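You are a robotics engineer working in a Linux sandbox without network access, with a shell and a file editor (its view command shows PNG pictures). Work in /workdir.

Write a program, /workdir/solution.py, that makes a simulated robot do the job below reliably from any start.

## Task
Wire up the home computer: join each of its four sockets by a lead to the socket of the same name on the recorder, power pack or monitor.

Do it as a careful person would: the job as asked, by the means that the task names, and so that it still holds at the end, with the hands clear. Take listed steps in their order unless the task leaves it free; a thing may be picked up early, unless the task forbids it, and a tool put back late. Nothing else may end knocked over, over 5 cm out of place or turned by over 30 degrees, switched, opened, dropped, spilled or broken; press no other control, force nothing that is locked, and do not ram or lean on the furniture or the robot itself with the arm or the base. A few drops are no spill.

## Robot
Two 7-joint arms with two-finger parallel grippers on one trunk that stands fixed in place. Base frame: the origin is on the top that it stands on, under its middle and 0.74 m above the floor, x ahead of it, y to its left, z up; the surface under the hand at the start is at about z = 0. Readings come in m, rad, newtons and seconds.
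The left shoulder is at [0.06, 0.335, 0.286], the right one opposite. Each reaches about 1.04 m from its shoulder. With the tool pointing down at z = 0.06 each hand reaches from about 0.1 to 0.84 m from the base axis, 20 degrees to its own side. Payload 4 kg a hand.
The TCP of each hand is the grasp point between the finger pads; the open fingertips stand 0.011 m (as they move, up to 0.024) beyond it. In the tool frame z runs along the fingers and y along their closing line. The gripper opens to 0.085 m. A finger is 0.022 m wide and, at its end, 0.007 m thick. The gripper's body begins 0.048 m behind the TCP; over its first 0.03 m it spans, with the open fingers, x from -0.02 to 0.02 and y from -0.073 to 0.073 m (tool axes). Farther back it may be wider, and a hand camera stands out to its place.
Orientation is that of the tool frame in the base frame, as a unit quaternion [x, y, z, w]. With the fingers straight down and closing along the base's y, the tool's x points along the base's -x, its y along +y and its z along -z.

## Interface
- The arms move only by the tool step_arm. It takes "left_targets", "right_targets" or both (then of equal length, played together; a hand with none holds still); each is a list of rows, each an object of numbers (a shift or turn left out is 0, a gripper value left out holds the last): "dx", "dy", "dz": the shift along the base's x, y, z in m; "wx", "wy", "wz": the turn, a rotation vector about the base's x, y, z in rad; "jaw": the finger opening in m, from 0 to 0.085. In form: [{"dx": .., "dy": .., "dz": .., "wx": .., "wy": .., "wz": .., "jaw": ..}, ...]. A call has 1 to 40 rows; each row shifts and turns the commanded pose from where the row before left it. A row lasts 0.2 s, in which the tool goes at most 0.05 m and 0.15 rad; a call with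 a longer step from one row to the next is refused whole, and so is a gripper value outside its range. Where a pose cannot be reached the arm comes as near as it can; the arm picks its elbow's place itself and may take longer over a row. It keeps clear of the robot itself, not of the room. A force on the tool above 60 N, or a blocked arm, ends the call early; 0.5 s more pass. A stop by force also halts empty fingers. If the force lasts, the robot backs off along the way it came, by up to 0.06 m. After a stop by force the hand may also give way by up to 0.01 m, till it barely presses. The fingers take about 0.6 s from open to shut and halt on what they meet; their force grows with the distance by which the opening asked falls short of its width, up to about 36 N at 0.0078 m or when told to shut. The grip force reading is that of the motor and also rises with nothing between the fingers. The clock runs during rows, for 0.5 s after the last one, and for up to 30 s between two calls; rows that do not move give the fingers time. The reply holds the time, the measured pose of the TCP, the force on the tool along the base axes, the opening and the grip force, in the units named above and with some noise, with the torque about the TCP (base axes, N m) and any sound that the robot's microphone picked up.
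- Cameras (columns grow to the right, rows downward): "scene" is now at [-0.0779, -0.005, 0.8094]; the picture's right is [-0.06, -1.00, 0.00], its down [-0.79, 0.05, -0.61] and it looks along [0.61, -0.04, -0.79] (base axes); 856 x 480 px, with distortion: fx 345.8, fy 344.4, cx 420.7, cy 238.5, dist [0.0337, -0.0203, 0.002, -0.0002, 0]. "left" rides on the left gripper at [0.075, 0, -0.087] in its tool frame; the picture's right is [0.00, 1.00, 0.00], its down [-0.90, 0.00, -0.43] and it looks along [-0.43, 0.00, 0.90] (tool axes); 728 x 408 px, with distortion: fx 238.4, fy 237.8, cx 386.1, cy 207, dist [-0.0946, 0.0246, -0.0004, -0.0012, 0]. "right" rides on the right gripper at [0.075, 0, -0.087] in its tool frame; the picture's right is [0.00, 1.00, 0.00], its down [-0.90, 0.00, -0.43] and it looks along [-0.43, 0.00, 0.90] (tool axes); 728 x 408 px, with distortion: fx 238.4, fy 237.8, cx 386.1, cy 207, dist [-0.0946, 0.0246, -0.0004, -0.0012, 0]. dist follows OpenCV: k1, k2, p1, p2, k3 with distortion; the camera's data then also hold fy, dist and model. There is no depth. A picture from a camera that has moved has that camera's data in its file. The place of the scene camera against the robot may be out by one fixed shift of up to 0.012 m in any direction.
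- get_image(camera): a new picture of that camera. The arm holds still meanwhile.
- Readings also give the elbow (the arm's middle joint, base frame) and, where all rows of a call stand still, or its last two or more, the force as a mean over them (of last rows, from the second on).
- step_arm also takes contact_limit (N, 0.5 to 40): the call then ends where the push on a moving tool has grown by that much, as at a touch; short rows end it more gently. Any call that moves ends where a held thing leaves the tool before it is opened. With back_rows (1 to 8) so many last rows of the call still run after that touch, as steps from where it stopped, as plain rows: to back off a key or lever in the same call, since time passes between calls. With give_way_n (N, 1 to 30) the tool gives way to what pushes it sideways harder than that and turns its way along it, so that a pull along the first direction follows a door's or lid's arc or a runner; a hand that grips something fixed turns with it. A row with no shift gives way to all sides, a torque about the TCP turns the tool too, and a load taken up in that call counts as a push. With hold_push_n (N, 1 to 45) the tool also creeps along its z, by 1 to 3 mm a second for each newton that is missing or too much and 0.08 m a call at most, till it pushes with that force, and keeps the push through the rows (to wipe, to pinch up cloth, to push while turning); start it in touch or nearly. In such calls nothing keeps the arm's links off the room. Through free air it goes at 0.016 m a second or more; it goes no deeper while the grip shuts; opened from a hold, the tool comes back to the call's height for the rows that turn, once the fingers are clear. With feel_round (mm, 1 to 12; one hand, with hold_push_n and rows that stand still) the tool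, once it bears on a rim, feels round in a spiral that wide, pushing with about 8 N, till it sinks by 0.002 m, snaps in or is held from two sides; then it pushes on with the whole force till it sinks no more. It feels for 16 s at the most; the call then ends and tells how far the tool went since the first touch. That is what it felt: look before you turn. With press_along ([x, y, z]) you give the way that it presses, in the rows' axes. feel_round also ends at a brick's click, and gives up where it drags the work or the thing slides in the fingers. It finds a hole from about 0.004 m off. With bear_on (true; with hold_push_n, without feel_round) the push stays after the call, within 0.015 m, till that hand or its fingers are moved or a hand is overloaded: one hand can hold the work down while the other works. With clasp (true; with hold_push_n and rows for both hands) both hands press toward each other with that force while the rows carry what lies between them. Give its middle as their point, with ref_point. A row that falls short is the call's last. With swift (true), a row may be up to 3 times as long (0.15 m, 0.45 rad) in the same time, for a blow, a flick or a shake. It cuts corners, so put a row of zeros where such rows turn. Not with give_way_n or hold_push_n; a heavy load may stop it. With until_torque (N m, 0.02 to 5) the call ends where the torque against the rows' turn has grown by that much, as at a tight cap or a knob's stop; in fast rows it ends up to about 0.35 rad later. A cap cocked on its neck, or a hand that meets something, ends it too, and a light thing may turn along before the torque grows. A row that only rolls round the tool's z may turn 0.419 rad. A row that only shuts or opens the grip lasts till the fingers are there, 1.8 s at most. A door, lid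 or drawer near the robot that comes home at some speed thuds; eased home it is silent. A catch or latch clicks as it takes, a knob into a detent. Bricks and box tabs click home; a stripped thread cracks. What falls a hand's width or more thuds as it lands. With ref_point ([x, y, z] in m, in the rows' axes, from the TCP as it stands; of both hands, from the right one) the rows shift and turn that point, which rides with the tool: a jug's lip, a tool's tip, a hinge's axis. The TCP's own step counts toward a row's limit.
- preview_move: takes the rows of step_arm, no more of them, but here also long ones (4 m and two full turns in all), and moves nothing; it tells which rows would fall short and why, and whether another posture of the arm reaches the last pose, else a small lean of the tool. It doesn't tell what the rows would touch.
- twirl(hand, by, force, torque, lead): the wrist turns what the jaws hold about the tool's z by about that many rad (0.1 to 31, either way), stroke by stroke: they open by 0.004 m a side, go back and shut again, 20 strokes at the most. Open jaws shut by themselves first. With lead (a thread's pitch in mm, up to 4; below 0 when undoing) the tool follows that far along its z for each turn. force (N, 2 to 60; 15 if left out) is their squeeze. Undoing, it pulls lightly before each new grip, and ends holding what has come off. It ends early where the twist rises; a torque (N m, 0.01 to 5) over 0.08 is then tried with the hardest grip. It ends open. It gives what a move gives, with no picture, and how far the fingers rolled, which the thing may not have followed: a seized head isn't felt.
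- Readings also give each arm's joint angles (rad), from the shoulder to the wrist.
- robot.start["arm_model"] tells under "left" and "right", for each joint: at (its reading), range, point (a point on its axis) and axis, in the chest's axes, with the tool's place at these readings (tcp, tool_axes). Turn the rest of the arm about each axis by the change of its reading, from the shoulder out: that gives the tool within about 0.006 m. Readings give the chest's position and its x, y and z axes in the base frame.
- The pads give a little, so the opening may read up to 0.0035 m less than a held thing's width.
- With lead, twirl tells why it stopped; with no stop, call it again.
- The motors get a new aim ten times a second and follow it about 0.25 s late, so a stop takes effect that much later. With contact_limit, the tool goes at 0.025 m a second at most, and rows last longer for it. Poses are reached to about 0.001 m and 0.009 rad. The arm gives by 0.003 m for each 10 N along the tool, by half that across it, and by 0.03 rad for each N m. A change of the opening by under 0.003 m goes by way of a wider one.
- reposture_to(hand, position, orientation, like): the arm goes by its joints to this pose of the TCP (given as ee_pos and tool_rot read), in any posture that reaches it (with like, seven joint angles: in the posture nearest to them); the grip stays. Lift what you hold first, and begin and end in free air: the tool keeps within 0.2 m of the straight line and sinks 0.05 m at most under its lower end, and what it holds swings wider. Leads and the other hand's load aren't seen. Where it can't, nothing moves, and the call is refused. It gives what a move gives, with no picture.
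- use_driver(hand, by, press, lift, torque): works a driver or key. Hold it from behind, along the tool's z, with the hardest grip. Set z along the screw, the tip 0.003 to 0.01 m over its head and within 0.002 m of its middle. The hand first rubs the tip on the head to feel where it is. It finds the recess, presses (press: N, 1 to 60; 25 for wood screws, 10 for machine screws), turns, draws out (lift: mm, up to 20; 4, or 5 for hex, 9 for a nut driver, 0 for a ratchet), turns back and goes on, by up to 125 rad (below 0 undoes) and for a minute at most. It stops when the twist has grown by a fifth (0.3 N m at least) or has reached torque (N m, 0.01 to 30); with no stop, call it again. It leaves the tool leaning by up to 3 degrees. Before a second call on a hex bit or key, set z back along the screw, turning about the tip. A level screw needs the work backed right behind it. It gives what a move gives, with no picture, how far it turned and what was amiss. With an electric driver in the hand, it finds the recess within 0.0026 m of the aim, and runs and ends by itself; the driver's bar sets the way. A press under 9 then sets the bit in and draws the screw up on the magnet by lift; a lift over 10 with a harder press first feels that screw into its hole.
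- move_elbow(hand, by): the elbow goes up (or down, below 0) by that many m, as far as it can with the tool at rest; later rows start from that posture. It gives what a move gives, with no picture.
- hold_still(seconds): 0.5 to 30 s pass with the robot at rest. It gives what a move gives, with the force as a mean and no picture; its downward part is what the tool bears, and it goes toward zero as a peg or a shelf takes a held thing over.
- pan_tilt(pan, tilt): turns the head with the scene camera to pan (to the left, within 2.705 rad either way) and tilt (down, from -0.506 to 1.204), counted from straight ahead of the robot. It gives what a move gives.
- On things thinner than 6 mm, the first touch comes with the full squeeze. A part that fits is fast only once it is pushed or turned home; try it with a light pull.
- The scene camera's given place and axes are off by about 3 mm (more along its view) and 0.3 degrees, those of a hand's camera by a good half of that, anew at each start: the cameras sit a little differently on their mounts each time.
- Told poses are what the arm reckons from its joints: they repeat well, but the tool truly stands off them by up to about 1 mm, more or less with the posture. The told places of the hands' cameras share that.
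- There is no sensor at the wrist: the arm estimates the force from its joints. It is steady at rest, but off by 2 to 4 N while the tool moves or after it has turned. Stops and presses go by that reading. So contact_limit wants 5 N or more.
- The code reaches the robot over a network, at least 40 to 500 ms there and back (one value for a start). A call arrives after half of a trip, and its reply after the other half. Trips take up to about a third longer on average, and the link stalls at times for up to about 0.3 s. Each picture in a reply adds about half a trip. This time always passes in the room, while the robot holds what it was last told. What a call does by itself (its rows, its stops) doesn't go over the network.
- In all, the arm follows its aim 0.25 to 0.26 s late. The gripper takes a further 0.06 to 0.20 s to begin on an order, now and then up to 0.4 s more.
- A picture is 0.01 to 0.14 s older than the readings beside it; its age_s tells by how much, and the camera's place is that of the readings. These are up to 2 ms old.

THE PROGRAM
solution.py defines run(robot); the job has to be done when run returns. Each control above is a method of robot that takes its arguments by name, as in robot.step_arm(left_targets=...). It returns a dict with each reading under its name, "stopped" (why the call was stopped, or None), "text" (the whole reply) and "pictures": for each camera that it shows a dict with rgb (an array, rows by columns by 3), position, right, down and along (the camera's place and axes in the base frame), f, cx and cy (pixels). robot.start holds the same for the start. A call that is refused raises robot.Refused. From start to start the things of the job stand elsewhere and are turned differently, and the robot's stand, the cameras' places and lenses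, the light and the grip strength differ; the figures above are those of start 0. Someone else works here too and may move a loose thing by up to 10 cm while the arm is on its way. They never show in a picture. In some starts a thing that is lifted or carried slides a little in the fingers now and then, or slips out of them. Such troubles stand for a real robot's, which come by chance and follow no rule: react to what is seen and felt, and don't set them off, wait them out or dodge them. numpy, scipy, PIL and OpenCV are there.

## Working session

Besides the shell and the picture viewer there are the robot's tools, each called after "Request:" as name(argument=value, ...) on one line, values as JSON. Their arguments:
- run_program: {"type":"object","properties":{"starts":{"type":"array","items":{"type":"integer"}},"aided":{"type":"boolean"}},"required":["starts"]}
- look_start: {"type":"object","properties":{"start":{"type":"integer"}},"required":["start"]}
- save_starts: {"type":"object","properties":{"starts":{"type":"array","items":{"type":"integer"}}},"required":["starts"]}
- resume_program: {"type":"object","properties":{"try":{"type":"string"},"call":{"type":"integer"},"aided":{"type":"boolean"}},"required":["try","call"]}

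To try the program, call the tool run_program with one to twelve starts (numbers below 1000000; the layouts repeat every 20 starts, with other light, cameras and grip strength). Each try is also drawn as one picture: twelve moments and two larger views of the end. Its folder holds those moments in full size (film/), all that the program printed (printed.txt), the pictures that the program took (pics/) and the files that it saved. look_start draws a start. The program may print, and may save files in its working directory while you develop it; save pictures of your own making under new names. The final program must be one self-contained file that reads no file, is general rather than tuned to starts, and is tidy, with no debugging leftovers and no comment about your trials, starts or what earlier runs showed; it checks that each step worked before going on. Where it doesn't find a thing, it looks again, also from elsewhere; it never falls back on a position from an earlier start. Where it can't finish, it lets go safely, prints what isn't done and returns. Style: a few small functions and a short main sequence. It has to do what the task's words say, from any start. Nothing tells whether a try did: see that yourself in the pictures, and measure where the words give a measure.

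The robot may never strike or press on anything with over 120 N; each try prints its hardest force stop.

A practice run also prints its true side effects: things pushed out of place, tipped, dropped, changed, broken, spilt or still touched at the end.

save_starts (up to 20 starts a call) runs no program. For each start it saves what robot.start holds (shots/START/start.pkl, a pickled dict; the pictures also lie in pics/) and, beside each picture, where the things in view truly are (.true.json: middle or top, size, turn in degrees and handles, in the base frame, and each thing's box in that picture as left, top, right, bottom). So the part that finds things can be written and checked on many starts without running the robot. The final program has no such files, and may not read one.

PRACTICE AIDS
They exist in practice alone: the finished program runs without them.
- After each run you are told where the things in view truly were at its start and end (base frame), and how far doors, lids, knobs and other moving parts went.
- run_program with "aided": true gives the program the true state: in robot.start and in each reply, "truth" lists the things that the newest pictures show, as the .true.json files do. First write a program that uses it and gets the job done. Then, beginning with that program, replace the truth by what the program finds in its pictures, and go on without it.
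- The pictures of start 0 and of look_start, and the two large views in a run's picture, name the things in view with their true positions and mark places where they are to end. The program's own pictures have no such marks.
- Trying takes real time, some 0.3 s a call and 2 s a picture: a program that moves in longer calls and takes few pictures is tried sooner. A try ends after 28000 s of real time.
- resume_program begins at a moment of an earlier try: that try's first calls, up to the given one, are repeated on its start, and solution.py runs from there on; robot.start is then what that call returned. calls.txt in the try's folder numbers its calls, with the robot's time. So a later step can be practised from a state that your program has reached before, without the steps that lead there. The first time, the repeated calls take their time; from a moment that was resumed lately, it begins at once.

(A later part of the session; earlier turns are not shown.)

View /workdir/tmp/h0.png

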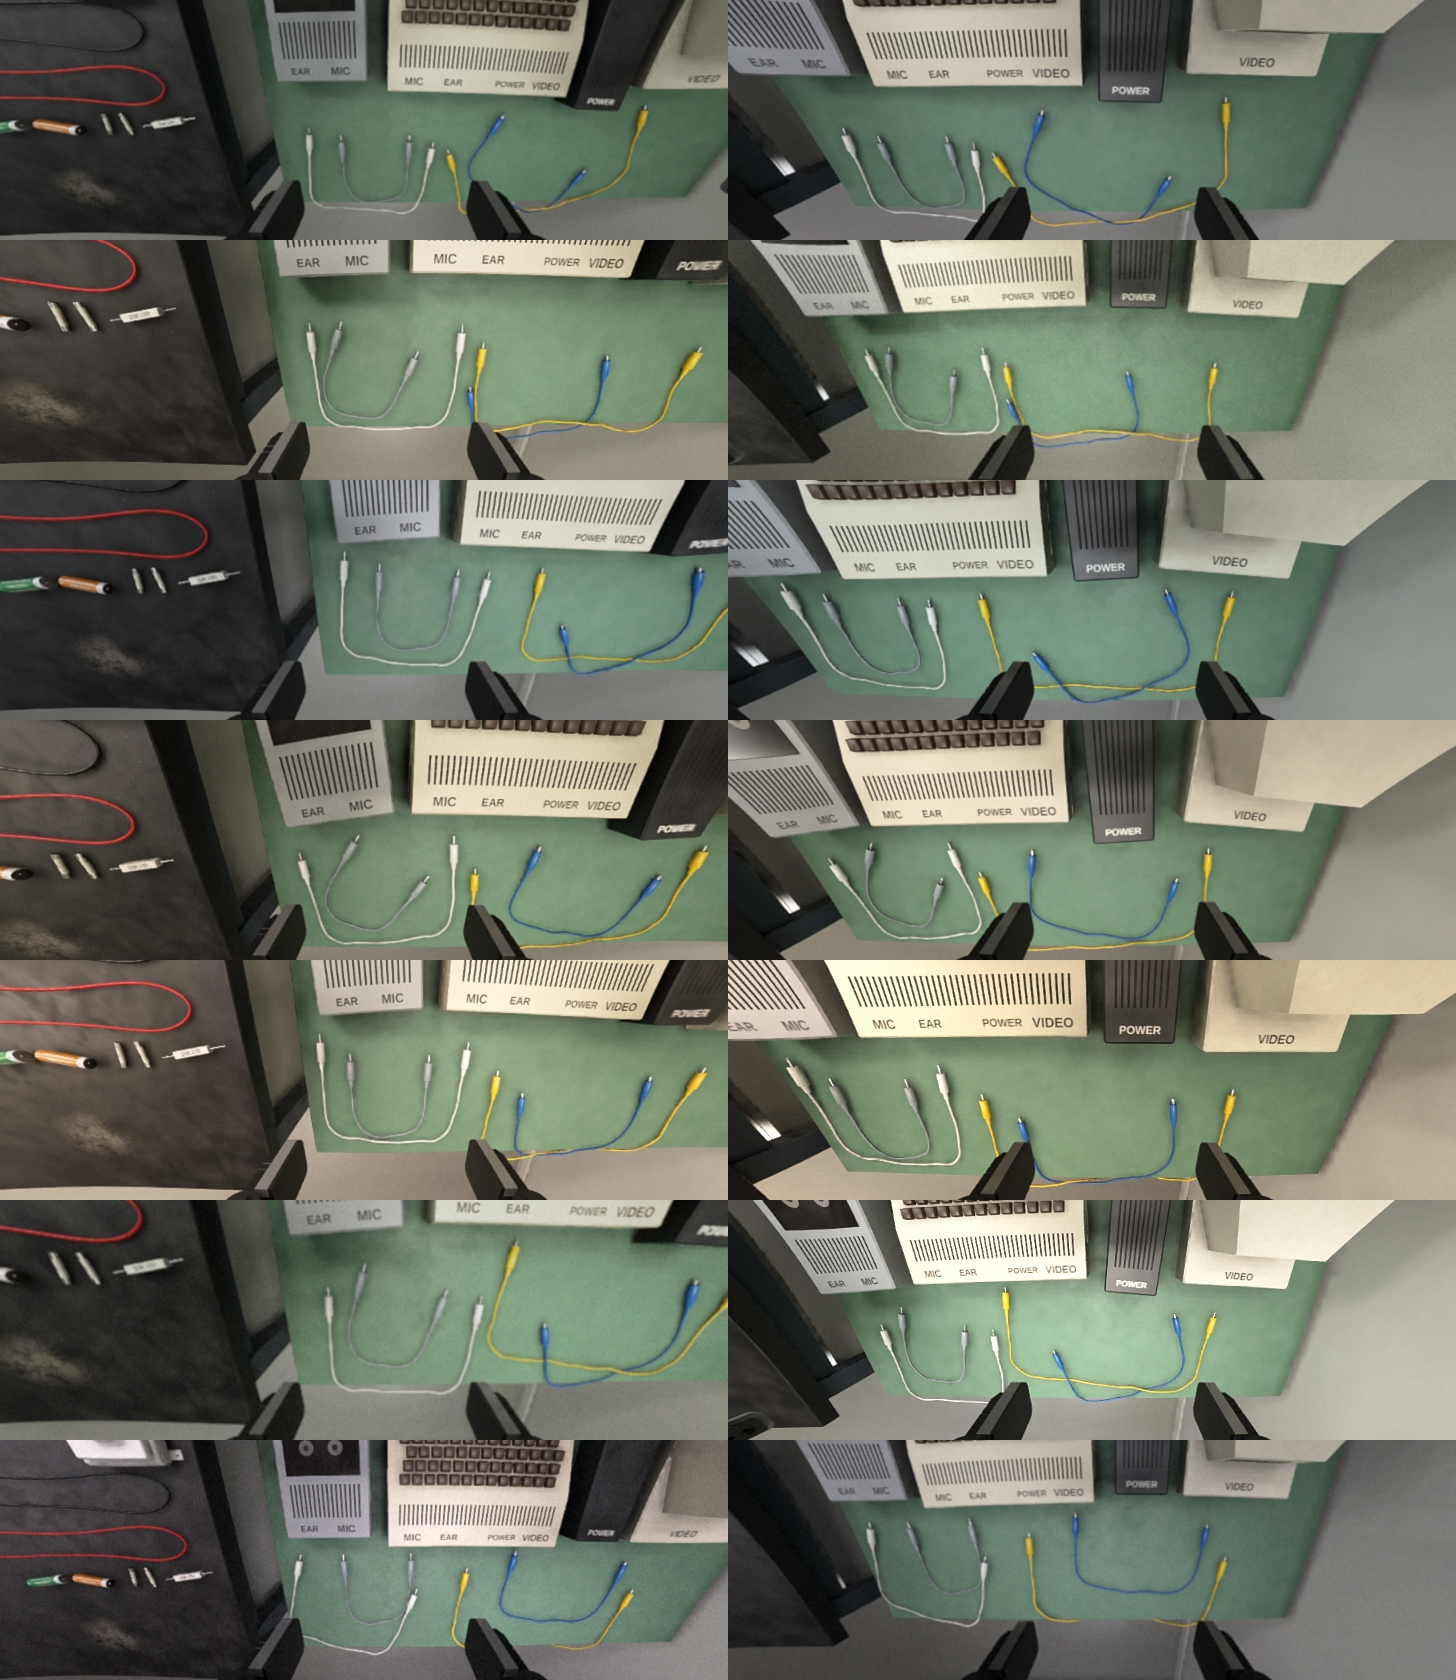

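View /workdir/tmp/h1.png

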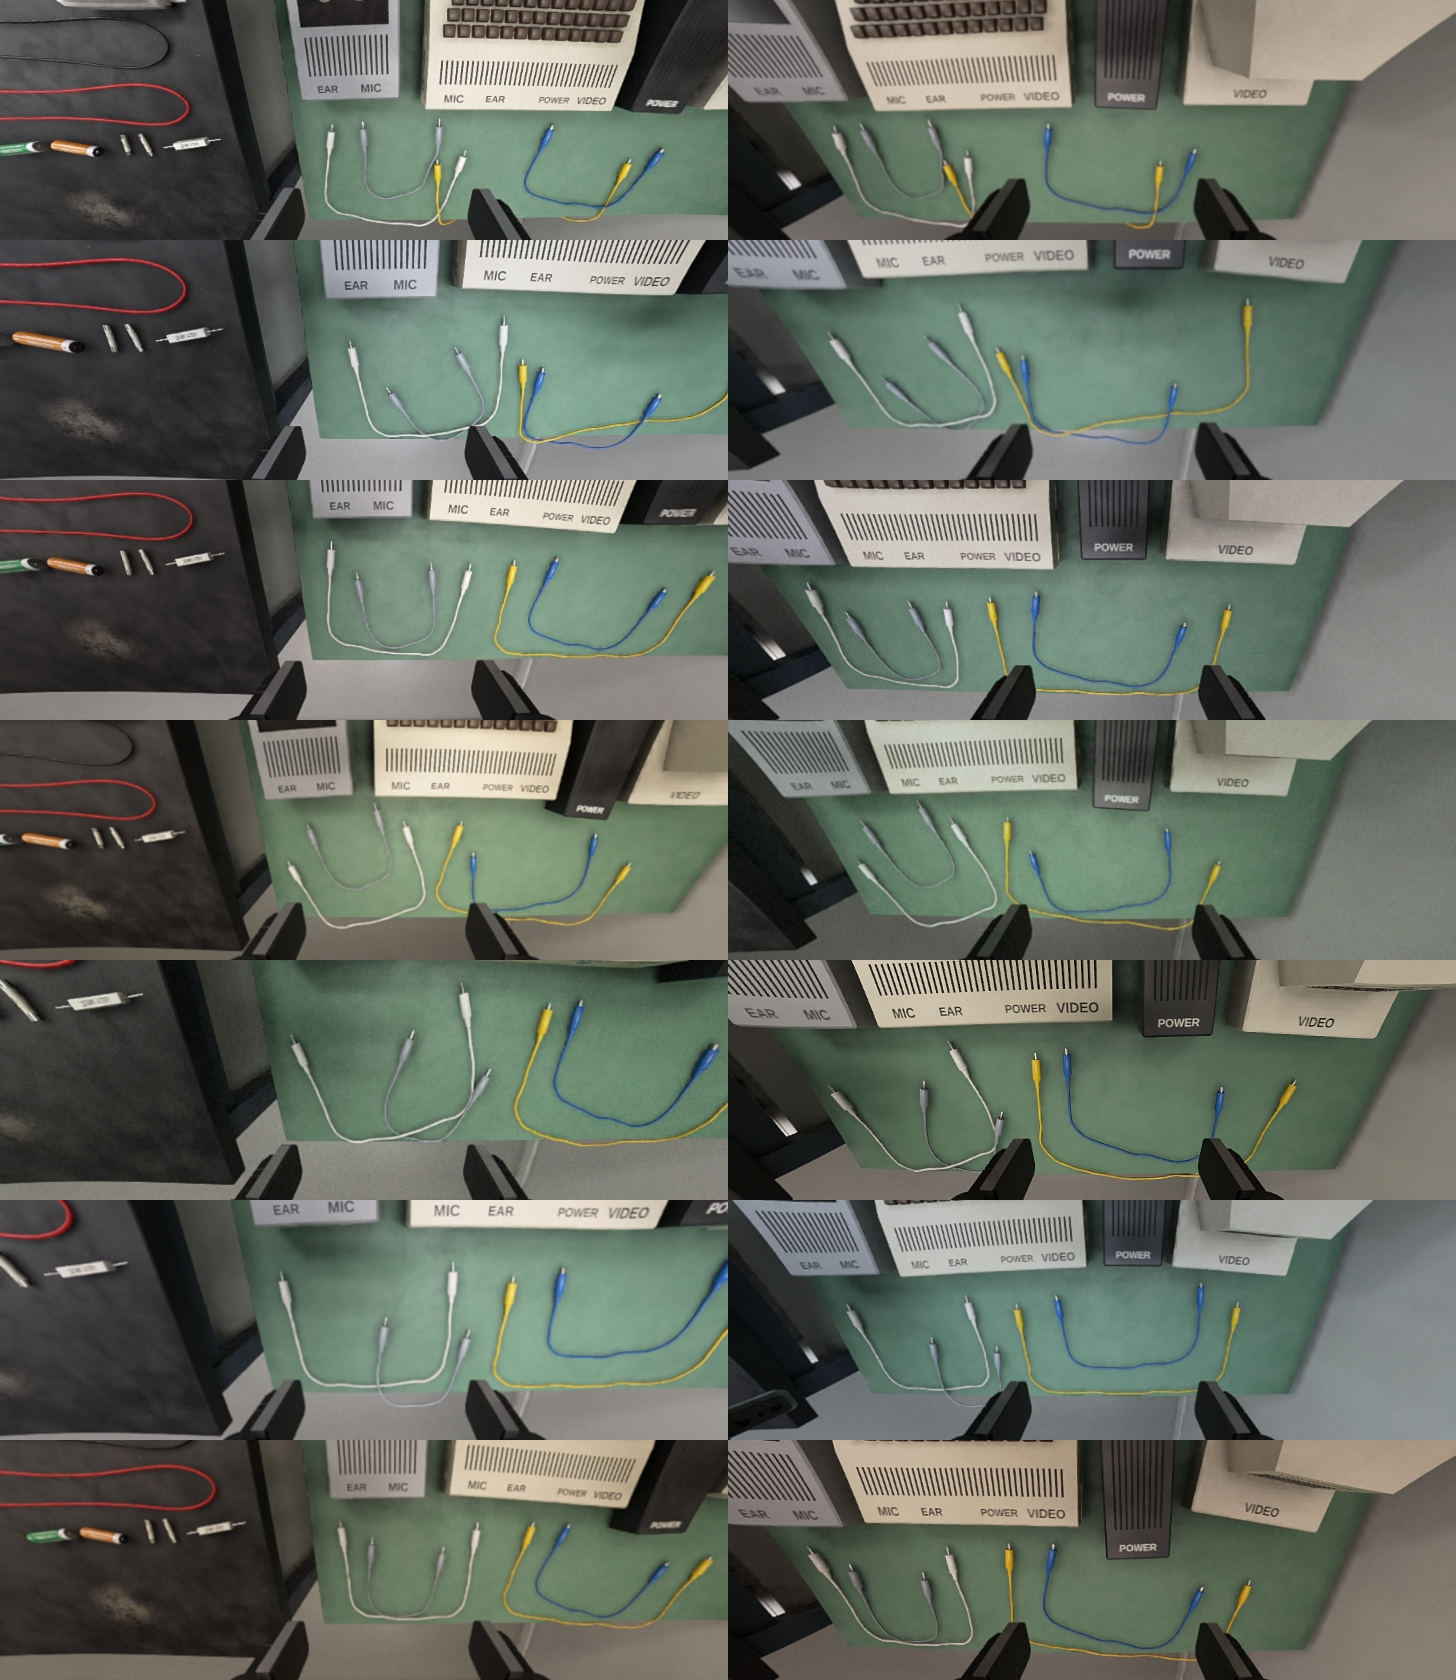

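View /workdir/tmp/h2.png

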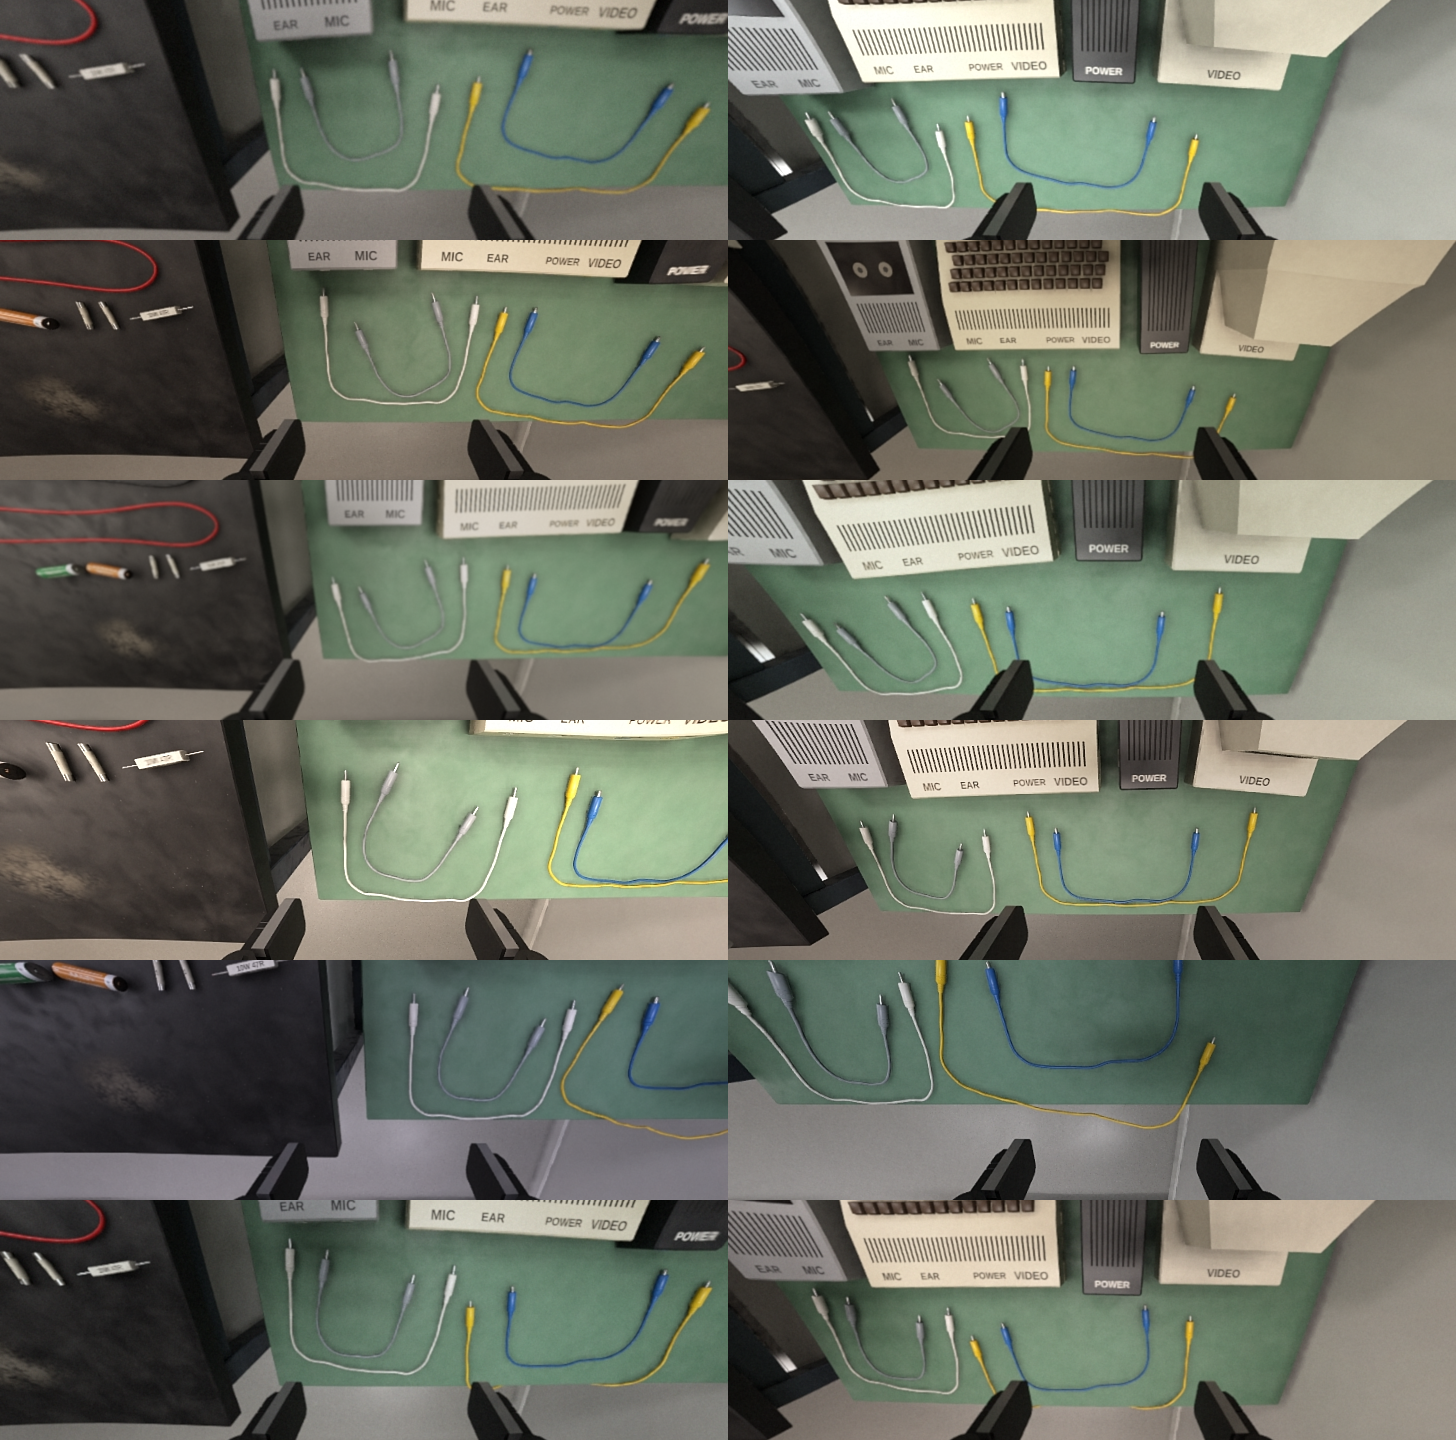

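```bash
cd /workdir; cat > solution.py <<'EOF'
import numpy as np, pickle
from scipy.spatial.transform import Rotation as Rot

def rot(yaw, lean):
    return Rot.from_euler('z', yaw) * Rot.from_euler('y', lean) * Rot.from_euler('x', np.pi)

def rows(p0, R0, p1, R1, v=0.04, w=0.14):
    d = np.asarray(p1) - p0
    r = (R1 * R0.inv()).as_rotvec()
    n = int(max(1, np.ceil(np.linalg.norm(d) / v), np.ceil(np.linalg.norm(r) / w)))
    return [dict(zip(('dx','dy','dz','wx','wy','wz'), map(float, np.r_[d, r] / n))) for _ in range(n)]

def run(robot):
    st = [robot.start]
    shots = []
    def go(h, p, R):
        s = st[0]
        rr = rows(np.array(s[h+'_ee_pos']), Rot.from_quat(s[h+'_tool_rot']), p, R)
        st[0] = robot.step_arm(**{h+'_targets': rr})
        s = st[0]
        print(h, np.round(p,3), s[h+'_ee_pos'], s[h+'_joint angles'], s[h+'_elbow'], s['stopped'], list(s.get('pictures', {})), s['t'])
    def shot(h):
        r = robot.get_image(camera=h)
        shots.append(r)
    print(robot.start.keys())
    for h, y in (('left', 0.2), ('right', -0.2)):
        go(h, [0.5, y, 0.25], rot(np.pi/2 * (1 if h=='left' else 1), 0))
    print(st[0]['text'])
    pickle.dump(shots, open('shots.pkl','wb'))
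    for h, y in (('left', 0.2), ('right', -0.2)):
        go(h, [0.5, y, 0.25], rot(0, 0))
    for h, ys in (('left', (0.31, 0.16, 0.04)), ('right', (-0.30, -0.13))):
        for y in ys:
            go(h, [0.52, y, 0.12], rot(0, 0.45)); shot(h)
            go(h, [0.47, y, 0.04], rot(0, 0.45)); shot(h)
            go(h, [0.52, y, 0.12], rot(0, 0.45))
        go(h, [0.52, 0.25 if h=='left' else -0.25, 0.2], rot(0, 0.45))
    shot('scene')
    print(shots[-1]['text'])
    pickle.dump(shots, open('shots.pkl','wb'))
EOF
python3 -c "
from solution import *
print(rot(0,0.45).as_matrix().round(2)); print(rot(np.pi,0).as_matrix().round(2))"
```

```text
[[ 0.9   0.   -0.43]
 [-0.   -1.   -0.  ]
 [-0.43  0.   -0.9 ]]
[[-1.  0.  0.]
 [ 0.  1.  0.]
 [ 0.  0. -1.]]
```

```bash
cd /workdir; sed -i "s/(1 if h=='left' else 1)/(-1 if h=='left' else 1)/" solution.py
```

```text
(no output)
```

Request:
run_program(starts=[9], aided=true)

```text
start 9: the program ran to its end; ended at 40 s after 32 calls; force stops 0; side effects: none; picture: runs/003_start9/film.png
truly, at the start (base frame, m): white lead middle [0.611, -0.258, 0.002]; white plug middle [0.506, -0.121, 0.006], turned 81.0 degrees; white plug middle [0.469, -0.358, 0.006], turned 81.0 degrees; grey lead middle [0.604, -0.235, 0.003]; grey plug middle [0.504, -0.183, 0.006], turned 98.0 degrees; grey plug middle [0.522, -0.312, 0.006], turned 98.0 degrees; blue lead middle [0.614, 0.136, 0.002]; blue plug middle [0.488, 0.036, 0.006], turned 78.0 degrees; blue plug middle [0.542, 0.28, 0.006], turned 78.0 degrees; yellow lead middle [0.638, 0.153, 0.002]; yellow plug middle [0.497, -0.039, 0.006], turned 88.0 degrees; yellow plug middle [0.511, 0.356, 0.006], turned 88.0 degrees; power pack middle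 [0.295, 0.165, 0.031], turned 90.0 degrees; test monitor middle [0.297, 0.324, 0.095], turned 89.0 degrees; power resistor middle [0.448, -0.515, 0.115], turned 98.0 degrees; data recorder middle [0.295, -0.297, 0.033], turned 90.0 degrees
truly, at the end (base frame, m): white lead middle [0.611, -0.258, 0.002]; white plug middle [0.506, -0.121, 0.006], turned 81.0 degrees; white plug middle [0.469, -0.358, 0.006], turned 81.0 degrees; grey lead middle [0.604, -0.235, 0.003]; grey plug middle [0.504, -0.183, 0.006], turned 98.0 degrees; grey plug middle [0.522, -0.312, 0.006], turned 98.0 degrees; blue lead middle [0.614, 0.136, 0.002]; blue plug middle [0.488, 0.036, 0.006], turned 78.0 degrees; blue plug middle [0.542, 0.28, 0.006], turned 78.0 degrees; yellow lead middle [0.638, 0.153, 0.002]; yellow plug middle [0.497, -0.039, 0.006], turned 88.0 degrees; yellow plug middle [0.511, 0.356, 0.006], turned 88.0 degrees; test monitor middle [0.297, 0.324, 0.095], turned 89.0 degrees; power resistor middle [0.448, -0.515, 0.115], turned 98.0 degrees; data recorder middle [0.295, -0.297, 0.033], turned 90.0 degrees; power pack middle [0.295, 0.165, 0.031], turned 90.0 degrees
729] None [] 9.2
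right [ 0.5  -0.2   0.25] [0.5002, -0.1995, 0.2499] [-0.023, 0.449, -0.463, 1.522, 0.206, 1.218, -0.475] [0.2389, -0.34, 0.6658] None [] 12.3
left [0.52 0.31 0.12] [0.5197, 0.31, 0.1204] [0.051, 0.871, 0.033, 1.223, -0.031, 1.496, -0.017] [0.382, 0.319, 0.5571] None [] 14.0
left [0.47 0.31 0.04] [0.47, 0.3098, 0.0399] [0.049, 0.897, 0.024, 1.491, -0.035, 1.203, -0.01] [0.3888, 0.3189, 0.548] None [] 15.7
left [0.52 0.31 0.12] [0.5202, 0.3102, 0.1203] [0.045, 0.874, 0.028, 1.22, -0.03, 1.499, -0.007] [0.3829, 0.3211, 0.5561] None [] 17.4
left [0.52 0.16 0.12] [0.5207, 0.1597, 0.1197] [0.274, 0.93, -0.009, 1.098, -0.113, 1.55, -0.258] [0.386, 0.2439, 0.5368] None [] 18.9
left [0.47 0.16 0.04] [0.4698, 0.1606, 0.0401] [0.288, 0.944, -0.021, 1.377, -0.12, 1.257, -0.241] [0.388, 0.238, 0.5331] None [] 20.6
left [0.52 0.16 0.12] [0.5197, 0.1597, 0.1196] [0.272, 0.93, -0.012, 1.101, -0.11, 1.548, -0.251] [0.3861, 0.2452, 0.5381] None [] 22.3
left [0.52 0.04 0.12] [0.52, 0.0403, 0.1193] [0.442, 1.047, -0.031, 0.845, -0.166, 1.66, -0.443] [0.3921, 0.179, 0.4961] None [] 23.6
left [0.47 0.04 0.04] [0.4706, 0.0393, 0.042] [0.464, 1.026, -0.047, 1.166, -0.176, 1.344, -0.419] [0.3839, 0.1737, 0.5041] None [] 25.1
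left [0.52 0.04 0.12] [0.52, 0.0408, 0.1186] [0.438, 1.04, -0.033, 0.859, -0.168, 1.646, -0.447] [0.3911, 0.181, 0.499] None [] 26.8
left [0.52 0.25 0.2 ] [0.519, 0.2501, 0.2005] [0.131, 0.803, 0.002, 1.091, -0.059, 1.702, -0.12] [0.3609, 0.2957, 0.578] None [] 28.9
right [ 0.52 -0.3   0.12] [0.5195, -0.2997, 0.1198] [-0.141, 0.915, -0.391, 1.211, 0.227, 1.513, -0.243] [0.388, -0.3829, 0.545] None [] 30.5
right [ 0.47 -0.3   0.04] [0.4702, -0.3009, 0.0406] [-0.162, 0.948, -0.384, 1.468, 0.264, 1.243, -0.288] [0.395, -0.391, 0.5329] None [] 32.1
right [ 0.52 -0.3   0.12] [0.5205, -0.2998, 0.1193] [-0.138, 0.915, -0.387, 1.21, 0.229, 1.513, -0.243] [0.3881, -0.381, 0.5449] None [] 33.6
right [ 0.52 -0.13  0.12] [0.5196, -0.1288, 0.1202] [0.15, 0.993, -0.419, 1.044, 0.155, 1.567, -0.497] [0.4081, -0.283, 0.518] None [] 35.3
right [ 0.47 -0.13  0.04] [0.4701, -0.1303, 0.0405] [0.143, 1.007, -0.405, 1.325, 0.161, 1.274, -0.522] [0.411, -0.285, 0.5132] None [] 36.9
right [ 0.52 -0.13  0.12] [0.5201, -0.1302, 0.1197] [0.141, 0.997, -0.428, 1.038, 0.157, 1.573, -0.489] [0.4092, -0.2859, 0.516] None [] 38.4
right [ 0.52 -0.25  0.2 ] [0.5198, -0.2502, 0.2002] [-0.054, 0.838, -0.41, 1.089, 0.176, 1.698, -0.311] [0.3701, -0.3521, 0.57] None [] 39.9
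taken
```

```bash
cd /workdir; ls -R runs/003_start9; head -c 2500 runs/003_start9/printed.txt; head runs/003_start9/calls.txt; python3 -c "
import cv2,glob,numpy as np
fs=sorted(glob.glob('runs/003_start9/pics/*.png'));print(fs)
fs=[f for f in fs if 'scene' not in f and '000_' not in f]
ims=[cv2.imread(f) for f in fs]
cv2.imwrite('tmp/a.png',np.vstack([np.hstack(ims[i:i+2]) for i in range(0,6,2)]))
cv2.imwrite('tmp/b.png',np.vstack([np.hstack(ims[i:i+2]) for i in range(6,10,2)]))
"
```

```text
runs/003_start9:
calls.txt
film
film.png
pics
printed.txt
shots.pkl
solution.py

runs/003_start9/film:
00_0s.png
01_6s.png
02_6s.png
03_12s.png
04_17s.png
05_24s.png
06_24s.png
07_29s.png
08_35s.png
09_40s.png
10_40s.png
11_40s.png

runs/003_start9/pics:
000_left.json
000_left.png
000_right.json
000_right.png
000_scene.json
000_scene.png
008_left.json
008_left.png
010_left.json
010_left.png
014_left.json
014_left.png
016_left.json
016_left.png
020_left.json
020_left.png
022_left.json
022_left.png
027_right.json
027_right.png
029_right.json
029_right.png
033_right.json
033_right.png
035_right.json
035_right.png
038_scene.json
038_scene.png
dict_keys(['stopped', 'text', 't', 'left_ee_pos', 'left_tool_rot', 'left_contact_force', 'left_moment', 'left_grip_width', 'left_grasp_force', 'left_joint angles', 'left_elbow', 'right_ee_pos', 'right_tool_rot', 'right_contact_force', 'right_moment', 'right_grip_width', 'right_grasp_force', 'right_joint angles', 'right_elbow', 'chest position', 'chest axes', 'head pan, tilt', 'truth', 'pictures', 'arm_model'])
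left [0.5  0.2  0.25] [0.5, 0.1996, 0.2498] [0.065, 0.429, -0.332, 1.527, 0.15, 1.21, 1.145] [0.233, 0.3241, 0.6691] None [] 3.0
right [ 0.5  -0.2   0.25] [0.4995, -0.1993, 0.2498] [-0.258, 0.552, -0.883, 1.515, 0.438, 1.281, 0.894] [0.2673, -0.393, 0.6471] None [] 6.1
t: 6.1
left_ee_pos: [0.4994, 0.2003, 0.2497]
left_tool_rot: [0.708, -0.706, -0.001, -0.003]
left_contact_force: [0.0, -1.2, -0.6]
left_moment: [0.34, 0.05, -0.14]
left_grip_width: 0.0852
left_grasp_force: 0.1
left_joint angles: [0.063, 0.426, -0.332, 1.531, 0.15, 1.208, 1.148]
left_elbow: [0.2321, 0.3249, 0.6701]
right_ee_pos: [0.4995, -0.1993, 0.2498]
right_tool_rot: [0.706, 0.708, 0.0, 0.001]
right_contact_force: [-2.1, 2.1, 1.2]
right_moment: [-0.45, -0.31, -0.14]
right_grip_width: 0.0852
right_grasp_force: 0.0
right_joint angles: [-0.258, 0.552, -0.883, 1.515, 0.438, 1.281, 0.894]
right_elbow: [0.2673, -0.393, 0.6471]
right joints allow a turn about the tool's z of: [4.538, -2.793]
chest position: [0.0, 0.0001, 0.2858]
chest axes: [[1.0, 0.0, 0.0], [0.0, 1.0, 0.0], [0.0, 0.0, 1.0]]
head pan, tilt: [0.253, 0.822]
left [0.5  0.2  0.25] [0.4996, 0.2003, 0.2496] [0.283, 0.4, 0.003, 1.543, -0.009, 1.194, -0.272] [0.219, 0.289, 0.6729] None [] 9.2
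right [ 0.5  -0.2   0.25] [0.5002, -0.1995, 0.2499] [-0.023, 0.449, -0.463, 1.522, 0.206, 1.218, -0.475] [0.2389, -0.34, 0.6658] None [] 12.3
left [0.52 0.31 0.12] [0.5197, 0.31, 0.1204] [0.051, 0.871, 0.033, 1.223, -0.031, 1.496, -0.017] [0.382, 0.319, 0.5571] None [] 14.0
left [0.47 0.31 0.04] [0.47, 0.3098, 0.0399] [0.049, 0.897, 0.024, 1.491, -0.035, 1.203, -0.01] [0.3888, 0.3189, 0.548] None [] 15.7
left [0.52 0.31 0.12] [0.5202, 0.3102, 0.1203] [0.045, 0.874, 0.028, 1.22, -0.03, 1.499, -0.007] [0.3829, 0.3211, 0.5561] None [] 17.4
left [0.52 0.16 0.12] [0.5207, 0.1597, 0.1197] [0.274, 0.93, -0.009, 1.098, -0.113, 1.55, -0.258] [0.386, 0.2439, 0.5368] None [] 18.9
left [0.47 0.16 0.04] [0.4698, 0.1606, 0.0401] [0.288, 0.944, -0.021, 1.377, -0.12, 1.257, -0.241] [0.388, 0.238, 0.5331] None [] 20.6
left [0.52 0.16 0.12] [0.5197, 0.1597, 0.111 3.0 s step_arm
2 6.1 s step_arm
3 9.2 s step_arm
4 12.3 s step_arm
5 14.0 s step_arm
6 14.2 s get_image
7 15.7 s step_arm
8 15.9 s get_image
9 17.4 s step_arm
10 18.9 s step_arm
['runs/003_start9/pics/000_left.png', 'runs/003_start9/pics/000_right.png', 'runs/003_start9/pics/000_scene.png', 'runs/003_start9/pics/008_left.png', 'runs/003_start9/pics/010_left.png', 'runs/003_start9/pics/014_left.png', 'runs/003_start9/pics/016_left.png', 'runs/003_start9/pics/020_left.png', 'runs/003_start9/pics/022_left.png', 'runs/003_start9/pics/027_right.png', 'runs/003_start9/pics/029_right.png', 'runs/003_start9/pics/033_right.png', 'runs/003_start9/pics/035_right.png', 'runs/003_start9/pics/038_scene.png']
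```

View /workdir/tmp/a.png

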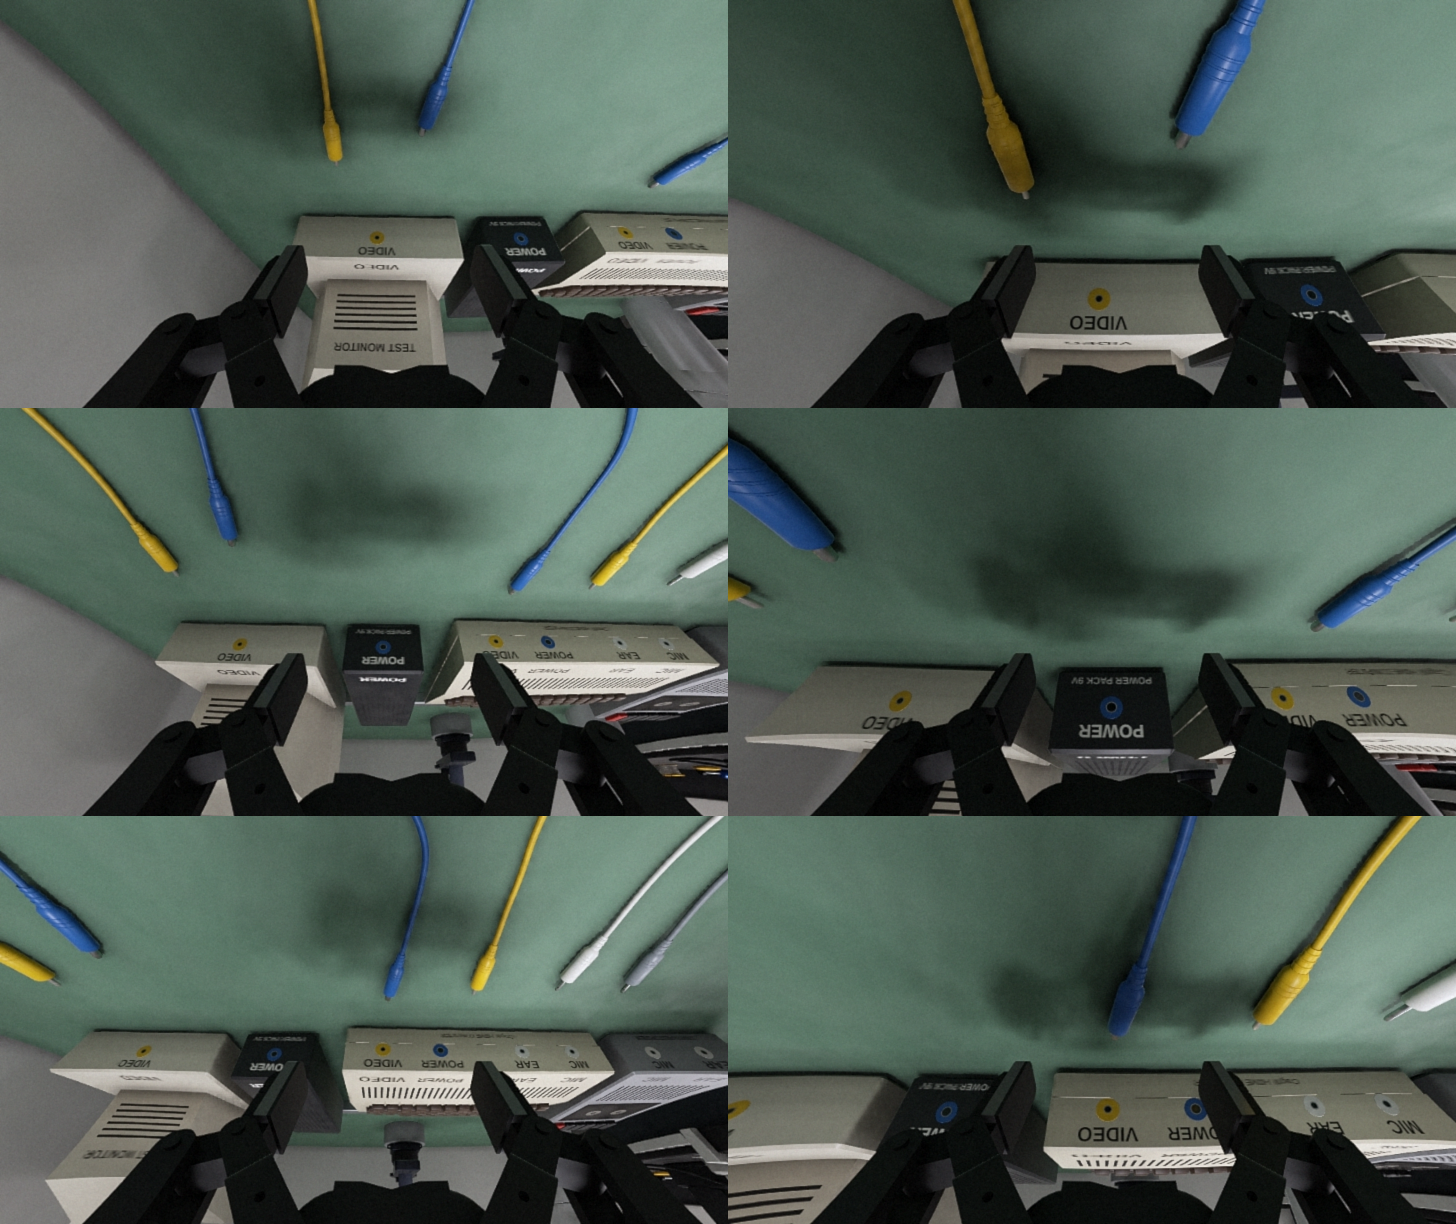

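View /workdir/tmp/b.png

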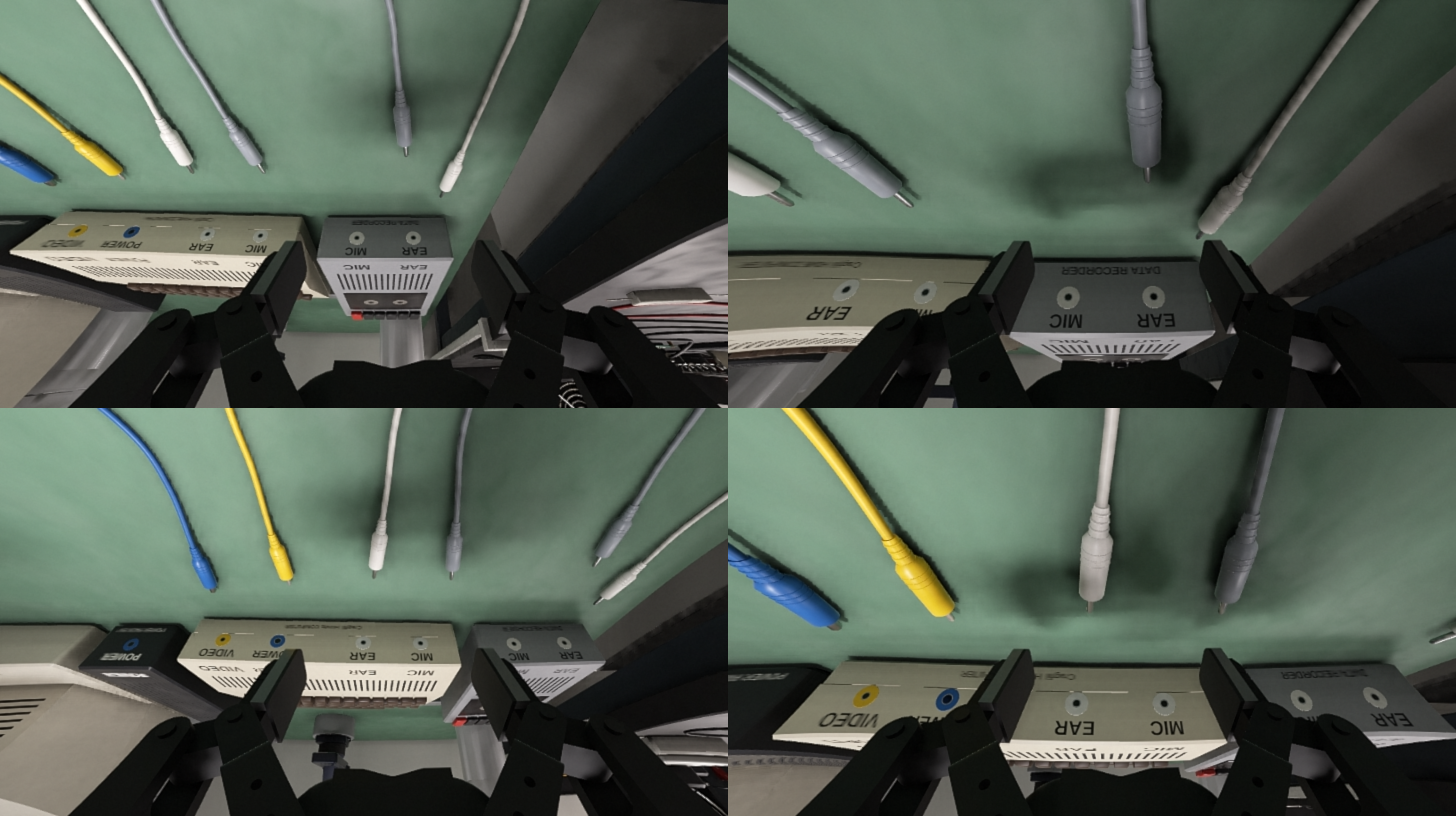

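```bash
cd /workdir; cat > util.py <<'EOF'
import numpy as np, cv2, pickle, json
from scipy.spatial.transform import Rotation as Rot
np.set_printoptions(precision=4, suppress=True, linewidth=160)
def load(png):
    d=json.load(open(png[:-4]+'.json'))
    p={k:(np.array(v) if isinstance(v,list) else v) for k,v in d.items()}
    p['rgb']=cv2.imread(png)[:,:,::-1].copy()
    return p
def KR(p):
    K=np.array([[p['f'],0,p['cx']],[0,p.get('fy',p['f']),p['cy']],[0,0,1]])
    return K,np.array([p['right'],p['down'],p['along']])
def proj(p,X):
    X=np.asarray(X,float); K,R=KR(p)
    c=(X-p['position'])@R.T
    x=c[...,0]/c[...,2];y=c[...,1]/c[...,2]
    k1,k2,p1,p2,k3=p['dist'];r2=x*x+y*y
    s=1+k1*r2+k2*r2*r2+k3*r2**3
    return np.stack([K[0,0]*(x*s+2*p1*x*y+p2*(r2+2*x*x))+K[0,2],K[1,1]*(y*s+p1*(r2+2*y*y)+2*p2*x*y)+K[1,2]],-1)
def ray(p,uv):
    K,R=KR(p)
    n=cv2.undistortPointsIter(np.array(uv,float).reshape(-1,1,2),K,np.array(p['dist'],float),None,None,(3,50,1e-9)).reshape(-1,2)
    d=np.c_[n,np.ones(len(n))]@R
    return (d/np.linalg.norm(d,axis=1)[:,None]).squeeze()
def tri(obs):
    A=np.zeros((3,3));b=np.zeros(3)
    for p,uv in obs:
        d=ray(p,uv);M=np.eye(3)-np.outer(d,d);A+=M;b+=M@p['position']
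    X=np.linalg.solve(A,b)
    return X,[proj(p,X)-uv for p,uv in obs]
def warp(p,o,u,v,nu,nv):
    a,b=np.meshgrid(np.arange(nu),np.arange(nv))
    X=np.asarray(o)+a[...,None]*np.asarray(u)+b[...,None]*np.asarray(v)
    m=proj(p,X).astype(np.float32)
    return cv2.remap(p['rgb'],m[...,0],m[...,1],cv2.INTER_CUBIC)
def save(n,im): cv2.imwrite(n,np.ascontiguousarray(im[:,:,::-1]) if im.ndim==3 else im)
EOF
python3 -c "
from util import *
P={n:load(f'runs/003_start9/pics/{n}.png') for n in ['008_left','010_left','014_left','016_left','020_left','022_left','027_right','029_right','033_right','035_right']}
def hole(p,uv):
    g=cv2.GaussianBlur(p['rgb'].astype(np.float32).sum(2),(0,0),1.2)
    u,v=uv;w=g[v-3:v+4,u-3:u+4];j,i=np.unravel_index(w.argmin(),w.shape);u+=i-3;v+=j-3
    dx=(g[v,u-1]-g[v,u+1])/(2*(g[v,u-1]+g[v,u+1]-2*g[v,u]));dy=(g[v-1,u]-g[v+1,u])/(2*(g[v-1,u]+g[v+1,u]-2*g[v,u]))
    return np.array([u+dx,v+dy])
S={'mon':[('008_left',376,237),('010_left',371,298),('014_left',240,236),('016_left',172,292),('020_left',144,235)],
'pack':[('008_left',520,239),('010_left',583,295),('014_left',383,239),('016_left',383,298),('022_left',218,295)],
'cvid':[('008_left',626,232),('020_left',382,233),('022_left',379,293),('033_right',222,231),('035_right',137,287)],
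'cpow':[('020_left',441,234),('016_left',630,288),('033_right',277,233),('035_right',219,291)],
'cear':[('027_right',207,233),('029_right',118,289),('033_right',362,235),('035_right',348,295),('022_left',587,288)],
'cmic':[('027_right',260,235),('033_right',420,235),('035_right',436,295),('022_left',658,287)],
'rmic':[('027_right',357,238),('029_right',340,297),('033_right',513,235),('035_right',573,292)],
'rear':[('027_right',413,238),('029_right',425,296),('033_right',564,234),('035_right',647,289)]}
for k,o in S.items():
    X,r=tri([(P[n],hole(P[n],(u,v))) for n,u,v in o]);print(k,X,np.round(r,1).tolist())
ims=[]
for n,y in [('010_left',0.32),('016_left',0.165),('022_left',0.04),('035_right',-0.13),('029_right',-0.3)]:
    ims.append(warp(P[n],[0.406,y-0.09,0.075],[0,0.00025,0],[0,0,-0.00025],720,330))
ims.append(ims[0]*0)
save('tmp/a.png',np.vstack([np.hstack(ims[i:i+2]) for i in range(0,6,2)]))
ims=[]
for n,x,y in [('010_left',0.511,0.356),('010_left',0.542,0.28),('022_left',0.488,0.036),('035_right',0.506,-0.121),('029_right',0.522,-0.312)]:
    ims.append(warp(P[n],[x-0.04,y-0.02,0.006],[0,0.000125,0],[0.000125,0,0],320,720))
save('tmp/b.png',np.hstack(ims))
S=pickle.load(open('runs/003_start9/shots.pkl','rb'))
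print(S[1].keys());print(S[1]['text']);print(S[1]['truth']); print({k:v for k,v in S[1]['pictures']['left'].items() if k!='rgb'})
"
```

```text
mon [0.4071 0.3211 0.0321] [[0.1, 0.2], [0.3, -1.1], [-0.1, 0.2], [-0.2, -0.3], [-0.2, 0.4]]
pack [0.4054 0.1629 0.0326] [[0.0, 0.4], [-0.0, -0.9], [0.1, 0.0], [-0.2, -0.5], [-0.3, 0.7]]
cvid [0.4196 0.0451 0.0338] [[1.2, -0.5], [-1.0, -0.8], [-1.3, 0.1], [1.2, 0.6], [0.4, 0.8]]
cpow [ 0.4173 -0.0146  0.0338] [[-0.7, -0.9], [0.3, -1.8], [0.7, 1.0], [-0.8, 1.9]]
cear [ 0.4146 -0.1039  0.0333] [[0.5, 0.2], [-0.1, -0.0], [-0.0, 0.5], [-1.0, 0.4], [0.5, -1.3]]
cmic [ 0.4122 -0.1638  0.0331] [[0.3, 0.3], [-0.1, 0.6], [-1.0, 0.3], [0.9, -1.5]]
rmic [ 0.4093 -0.2677  0.0328] [[0.1, -0.2], [-0.4, -0.4], [0.4, 0.4], [-0.4, 0.0]]
rear [ 0.4092 -0.3277  0.0327] [[0.1, -0.1], [-0.4, -0.4], [0.3, 0.4], [-0.2, -0.1]]
dict_keys(['stopped', 'text', 'taken', 'truth', 'pictures'])
taken
[{'name': 'white lead', 'centre': [0.611, -0.258, 0.002], 'corners': [[0.496, -0.362, 0.006], [0.62, -0.37, 0.002], [0.658, -0.162, 0.002], [0.532, -0.125, 0.006]], 'top_z': 0.006}, {'name': 'white plug', 'centre': [0.506, -0.121, 0.006], 'size': [0.012, 0.012, 0.058], 'yaw': 81.0, 'tilt': 90, 'foot_top_z': [0.0, 0.012]}, {'name': 'white plug', 'centre': [0.469, -0.358, 0.006], 'size': [0.012, 0.012, 0.058], 'yaw': 81.0, 'tilt': 90, 'foot_top_z': [0.0, 0.012]}, {'name': 'grey lead', 'centre': [0.604, -0.235, 0.003], 'corners': [[0.531, -0.179, 0.006], [0.548, -0.308, 0.006], [0.64, -0.274, 0.002], [0.621, -0.18, 0.002]], 'top_z': 0.006}, {'name': 'grey plug', 'centre': [0.504, -0.183, 0.006], 'size': [0.012, 0.012, 0.058], 'yaw': 98.0, 'tilt': 90, 'foot_top_z': [0.0, 0.012]}, {'name': 'grey plug', 'centre': [0.522, -0.312, 0.006], 'size': [0.012, 0.012, 0.058], 'yaw':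 98.0, 'tilt': 90, 'foot_top_z': [0.0, 0.012]}, {'name': 'blue lead', 'centre': [0.614, 0.136, 0.002], 'corners': [[0.512, 0.031, 0.006], [0.601, 0.027, 0.002], [0.648, 0.241, 0.002], [0.566, 0.275, 0.006]], 'top_z': 0.006}, {'name': 'blue plug', 'centre': [0.488, 0.036, 0.006], 'size': [0.012, 0.012, 0.054], 'yaw': 78.0, 'tilt': 90, 'foot_top_z': [0.0, 0.012]}, {'name': 'blue plug', 'centre': [0.542, 0.28, 0.006], 'size': [0.012, 0.012, 0.054], 'yaw': 78.0, 'tilt': 90, 'foot_top_z': [0.0, 0.012]}, {'name': 'yellow lead', 'centre': [0.638, 0.153, 0.002], 'corners': [[0.522, -0.04, 0.006], [0.645, -0.032, 0.002], [0.66, 0.333, 0.002], [0.536, 0.355, 0.006]], 'top_z': 0.006}, {'name': 'yellow plug', 'centre': [0.497, -0.039, 0.006], 'size': [0.012, 0.012, 0.054], 'yaw': 88.0, 'tilt': 90, 'foot_top_z': [0.0, 0.012]}, {'name': 'yellow plug', 'centre': [0.511, 0.356, 0.006], 'size': [0.012, 0.012, 0.054], 'yaw': 88.0, 'tilt': 90, 'foot_top_z': [0.0, 0.012]}, {'name': 'test monitor', 'centre': [0.297, 0.324, 0.095], 'size': [0.18, 0.22, 0.19], 'yaw': 89.0, 'tilt': 0, 'foot_top_z': [0.0, 0.19]}, {'name': 'power pack', 'centre': [0.295, 0.165, 0.031], 'size': [0.084, 0.22, 0.062], 'yaw': 90.0, 'tilt': 0, 'foot_top_z': [0.0, 0.062]}, {'name': 'data recorder', 'centre': [0.295, -0.297, 0.033], 'size': [0.14, 0.22, 0.065], 'yaw': 90.0, 'tilt': 0, 'foot_top_z': [0.0, 0.065]}, {'name': 'home computer', 'centre': [0.302, -0.055, 0.032], 'size': [0.29, 0.22, 0.063], 'yaw': 88.0, 'tilt': 0, 'foot_top_z': [0.0, 0.063]}]
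{'position': array([0.5754, 0.3106, 0.0863]), 'right': array([ 0.0007, -1.    ,  0.0009]), 'down': array([-0.6278,  0.0003,  0.7784]), 'along': array([-0.7784, -0.0011, -0.6278]), 'f': 238.4, 'cx': 386.1, 'cy': 207.0, 'fy': 237.8, 'dist': array([-0.0946,  0.0246, -0.0004, -0.0012,  0.    ]), 'model': 'radial', 'age_s': 0.094}
```

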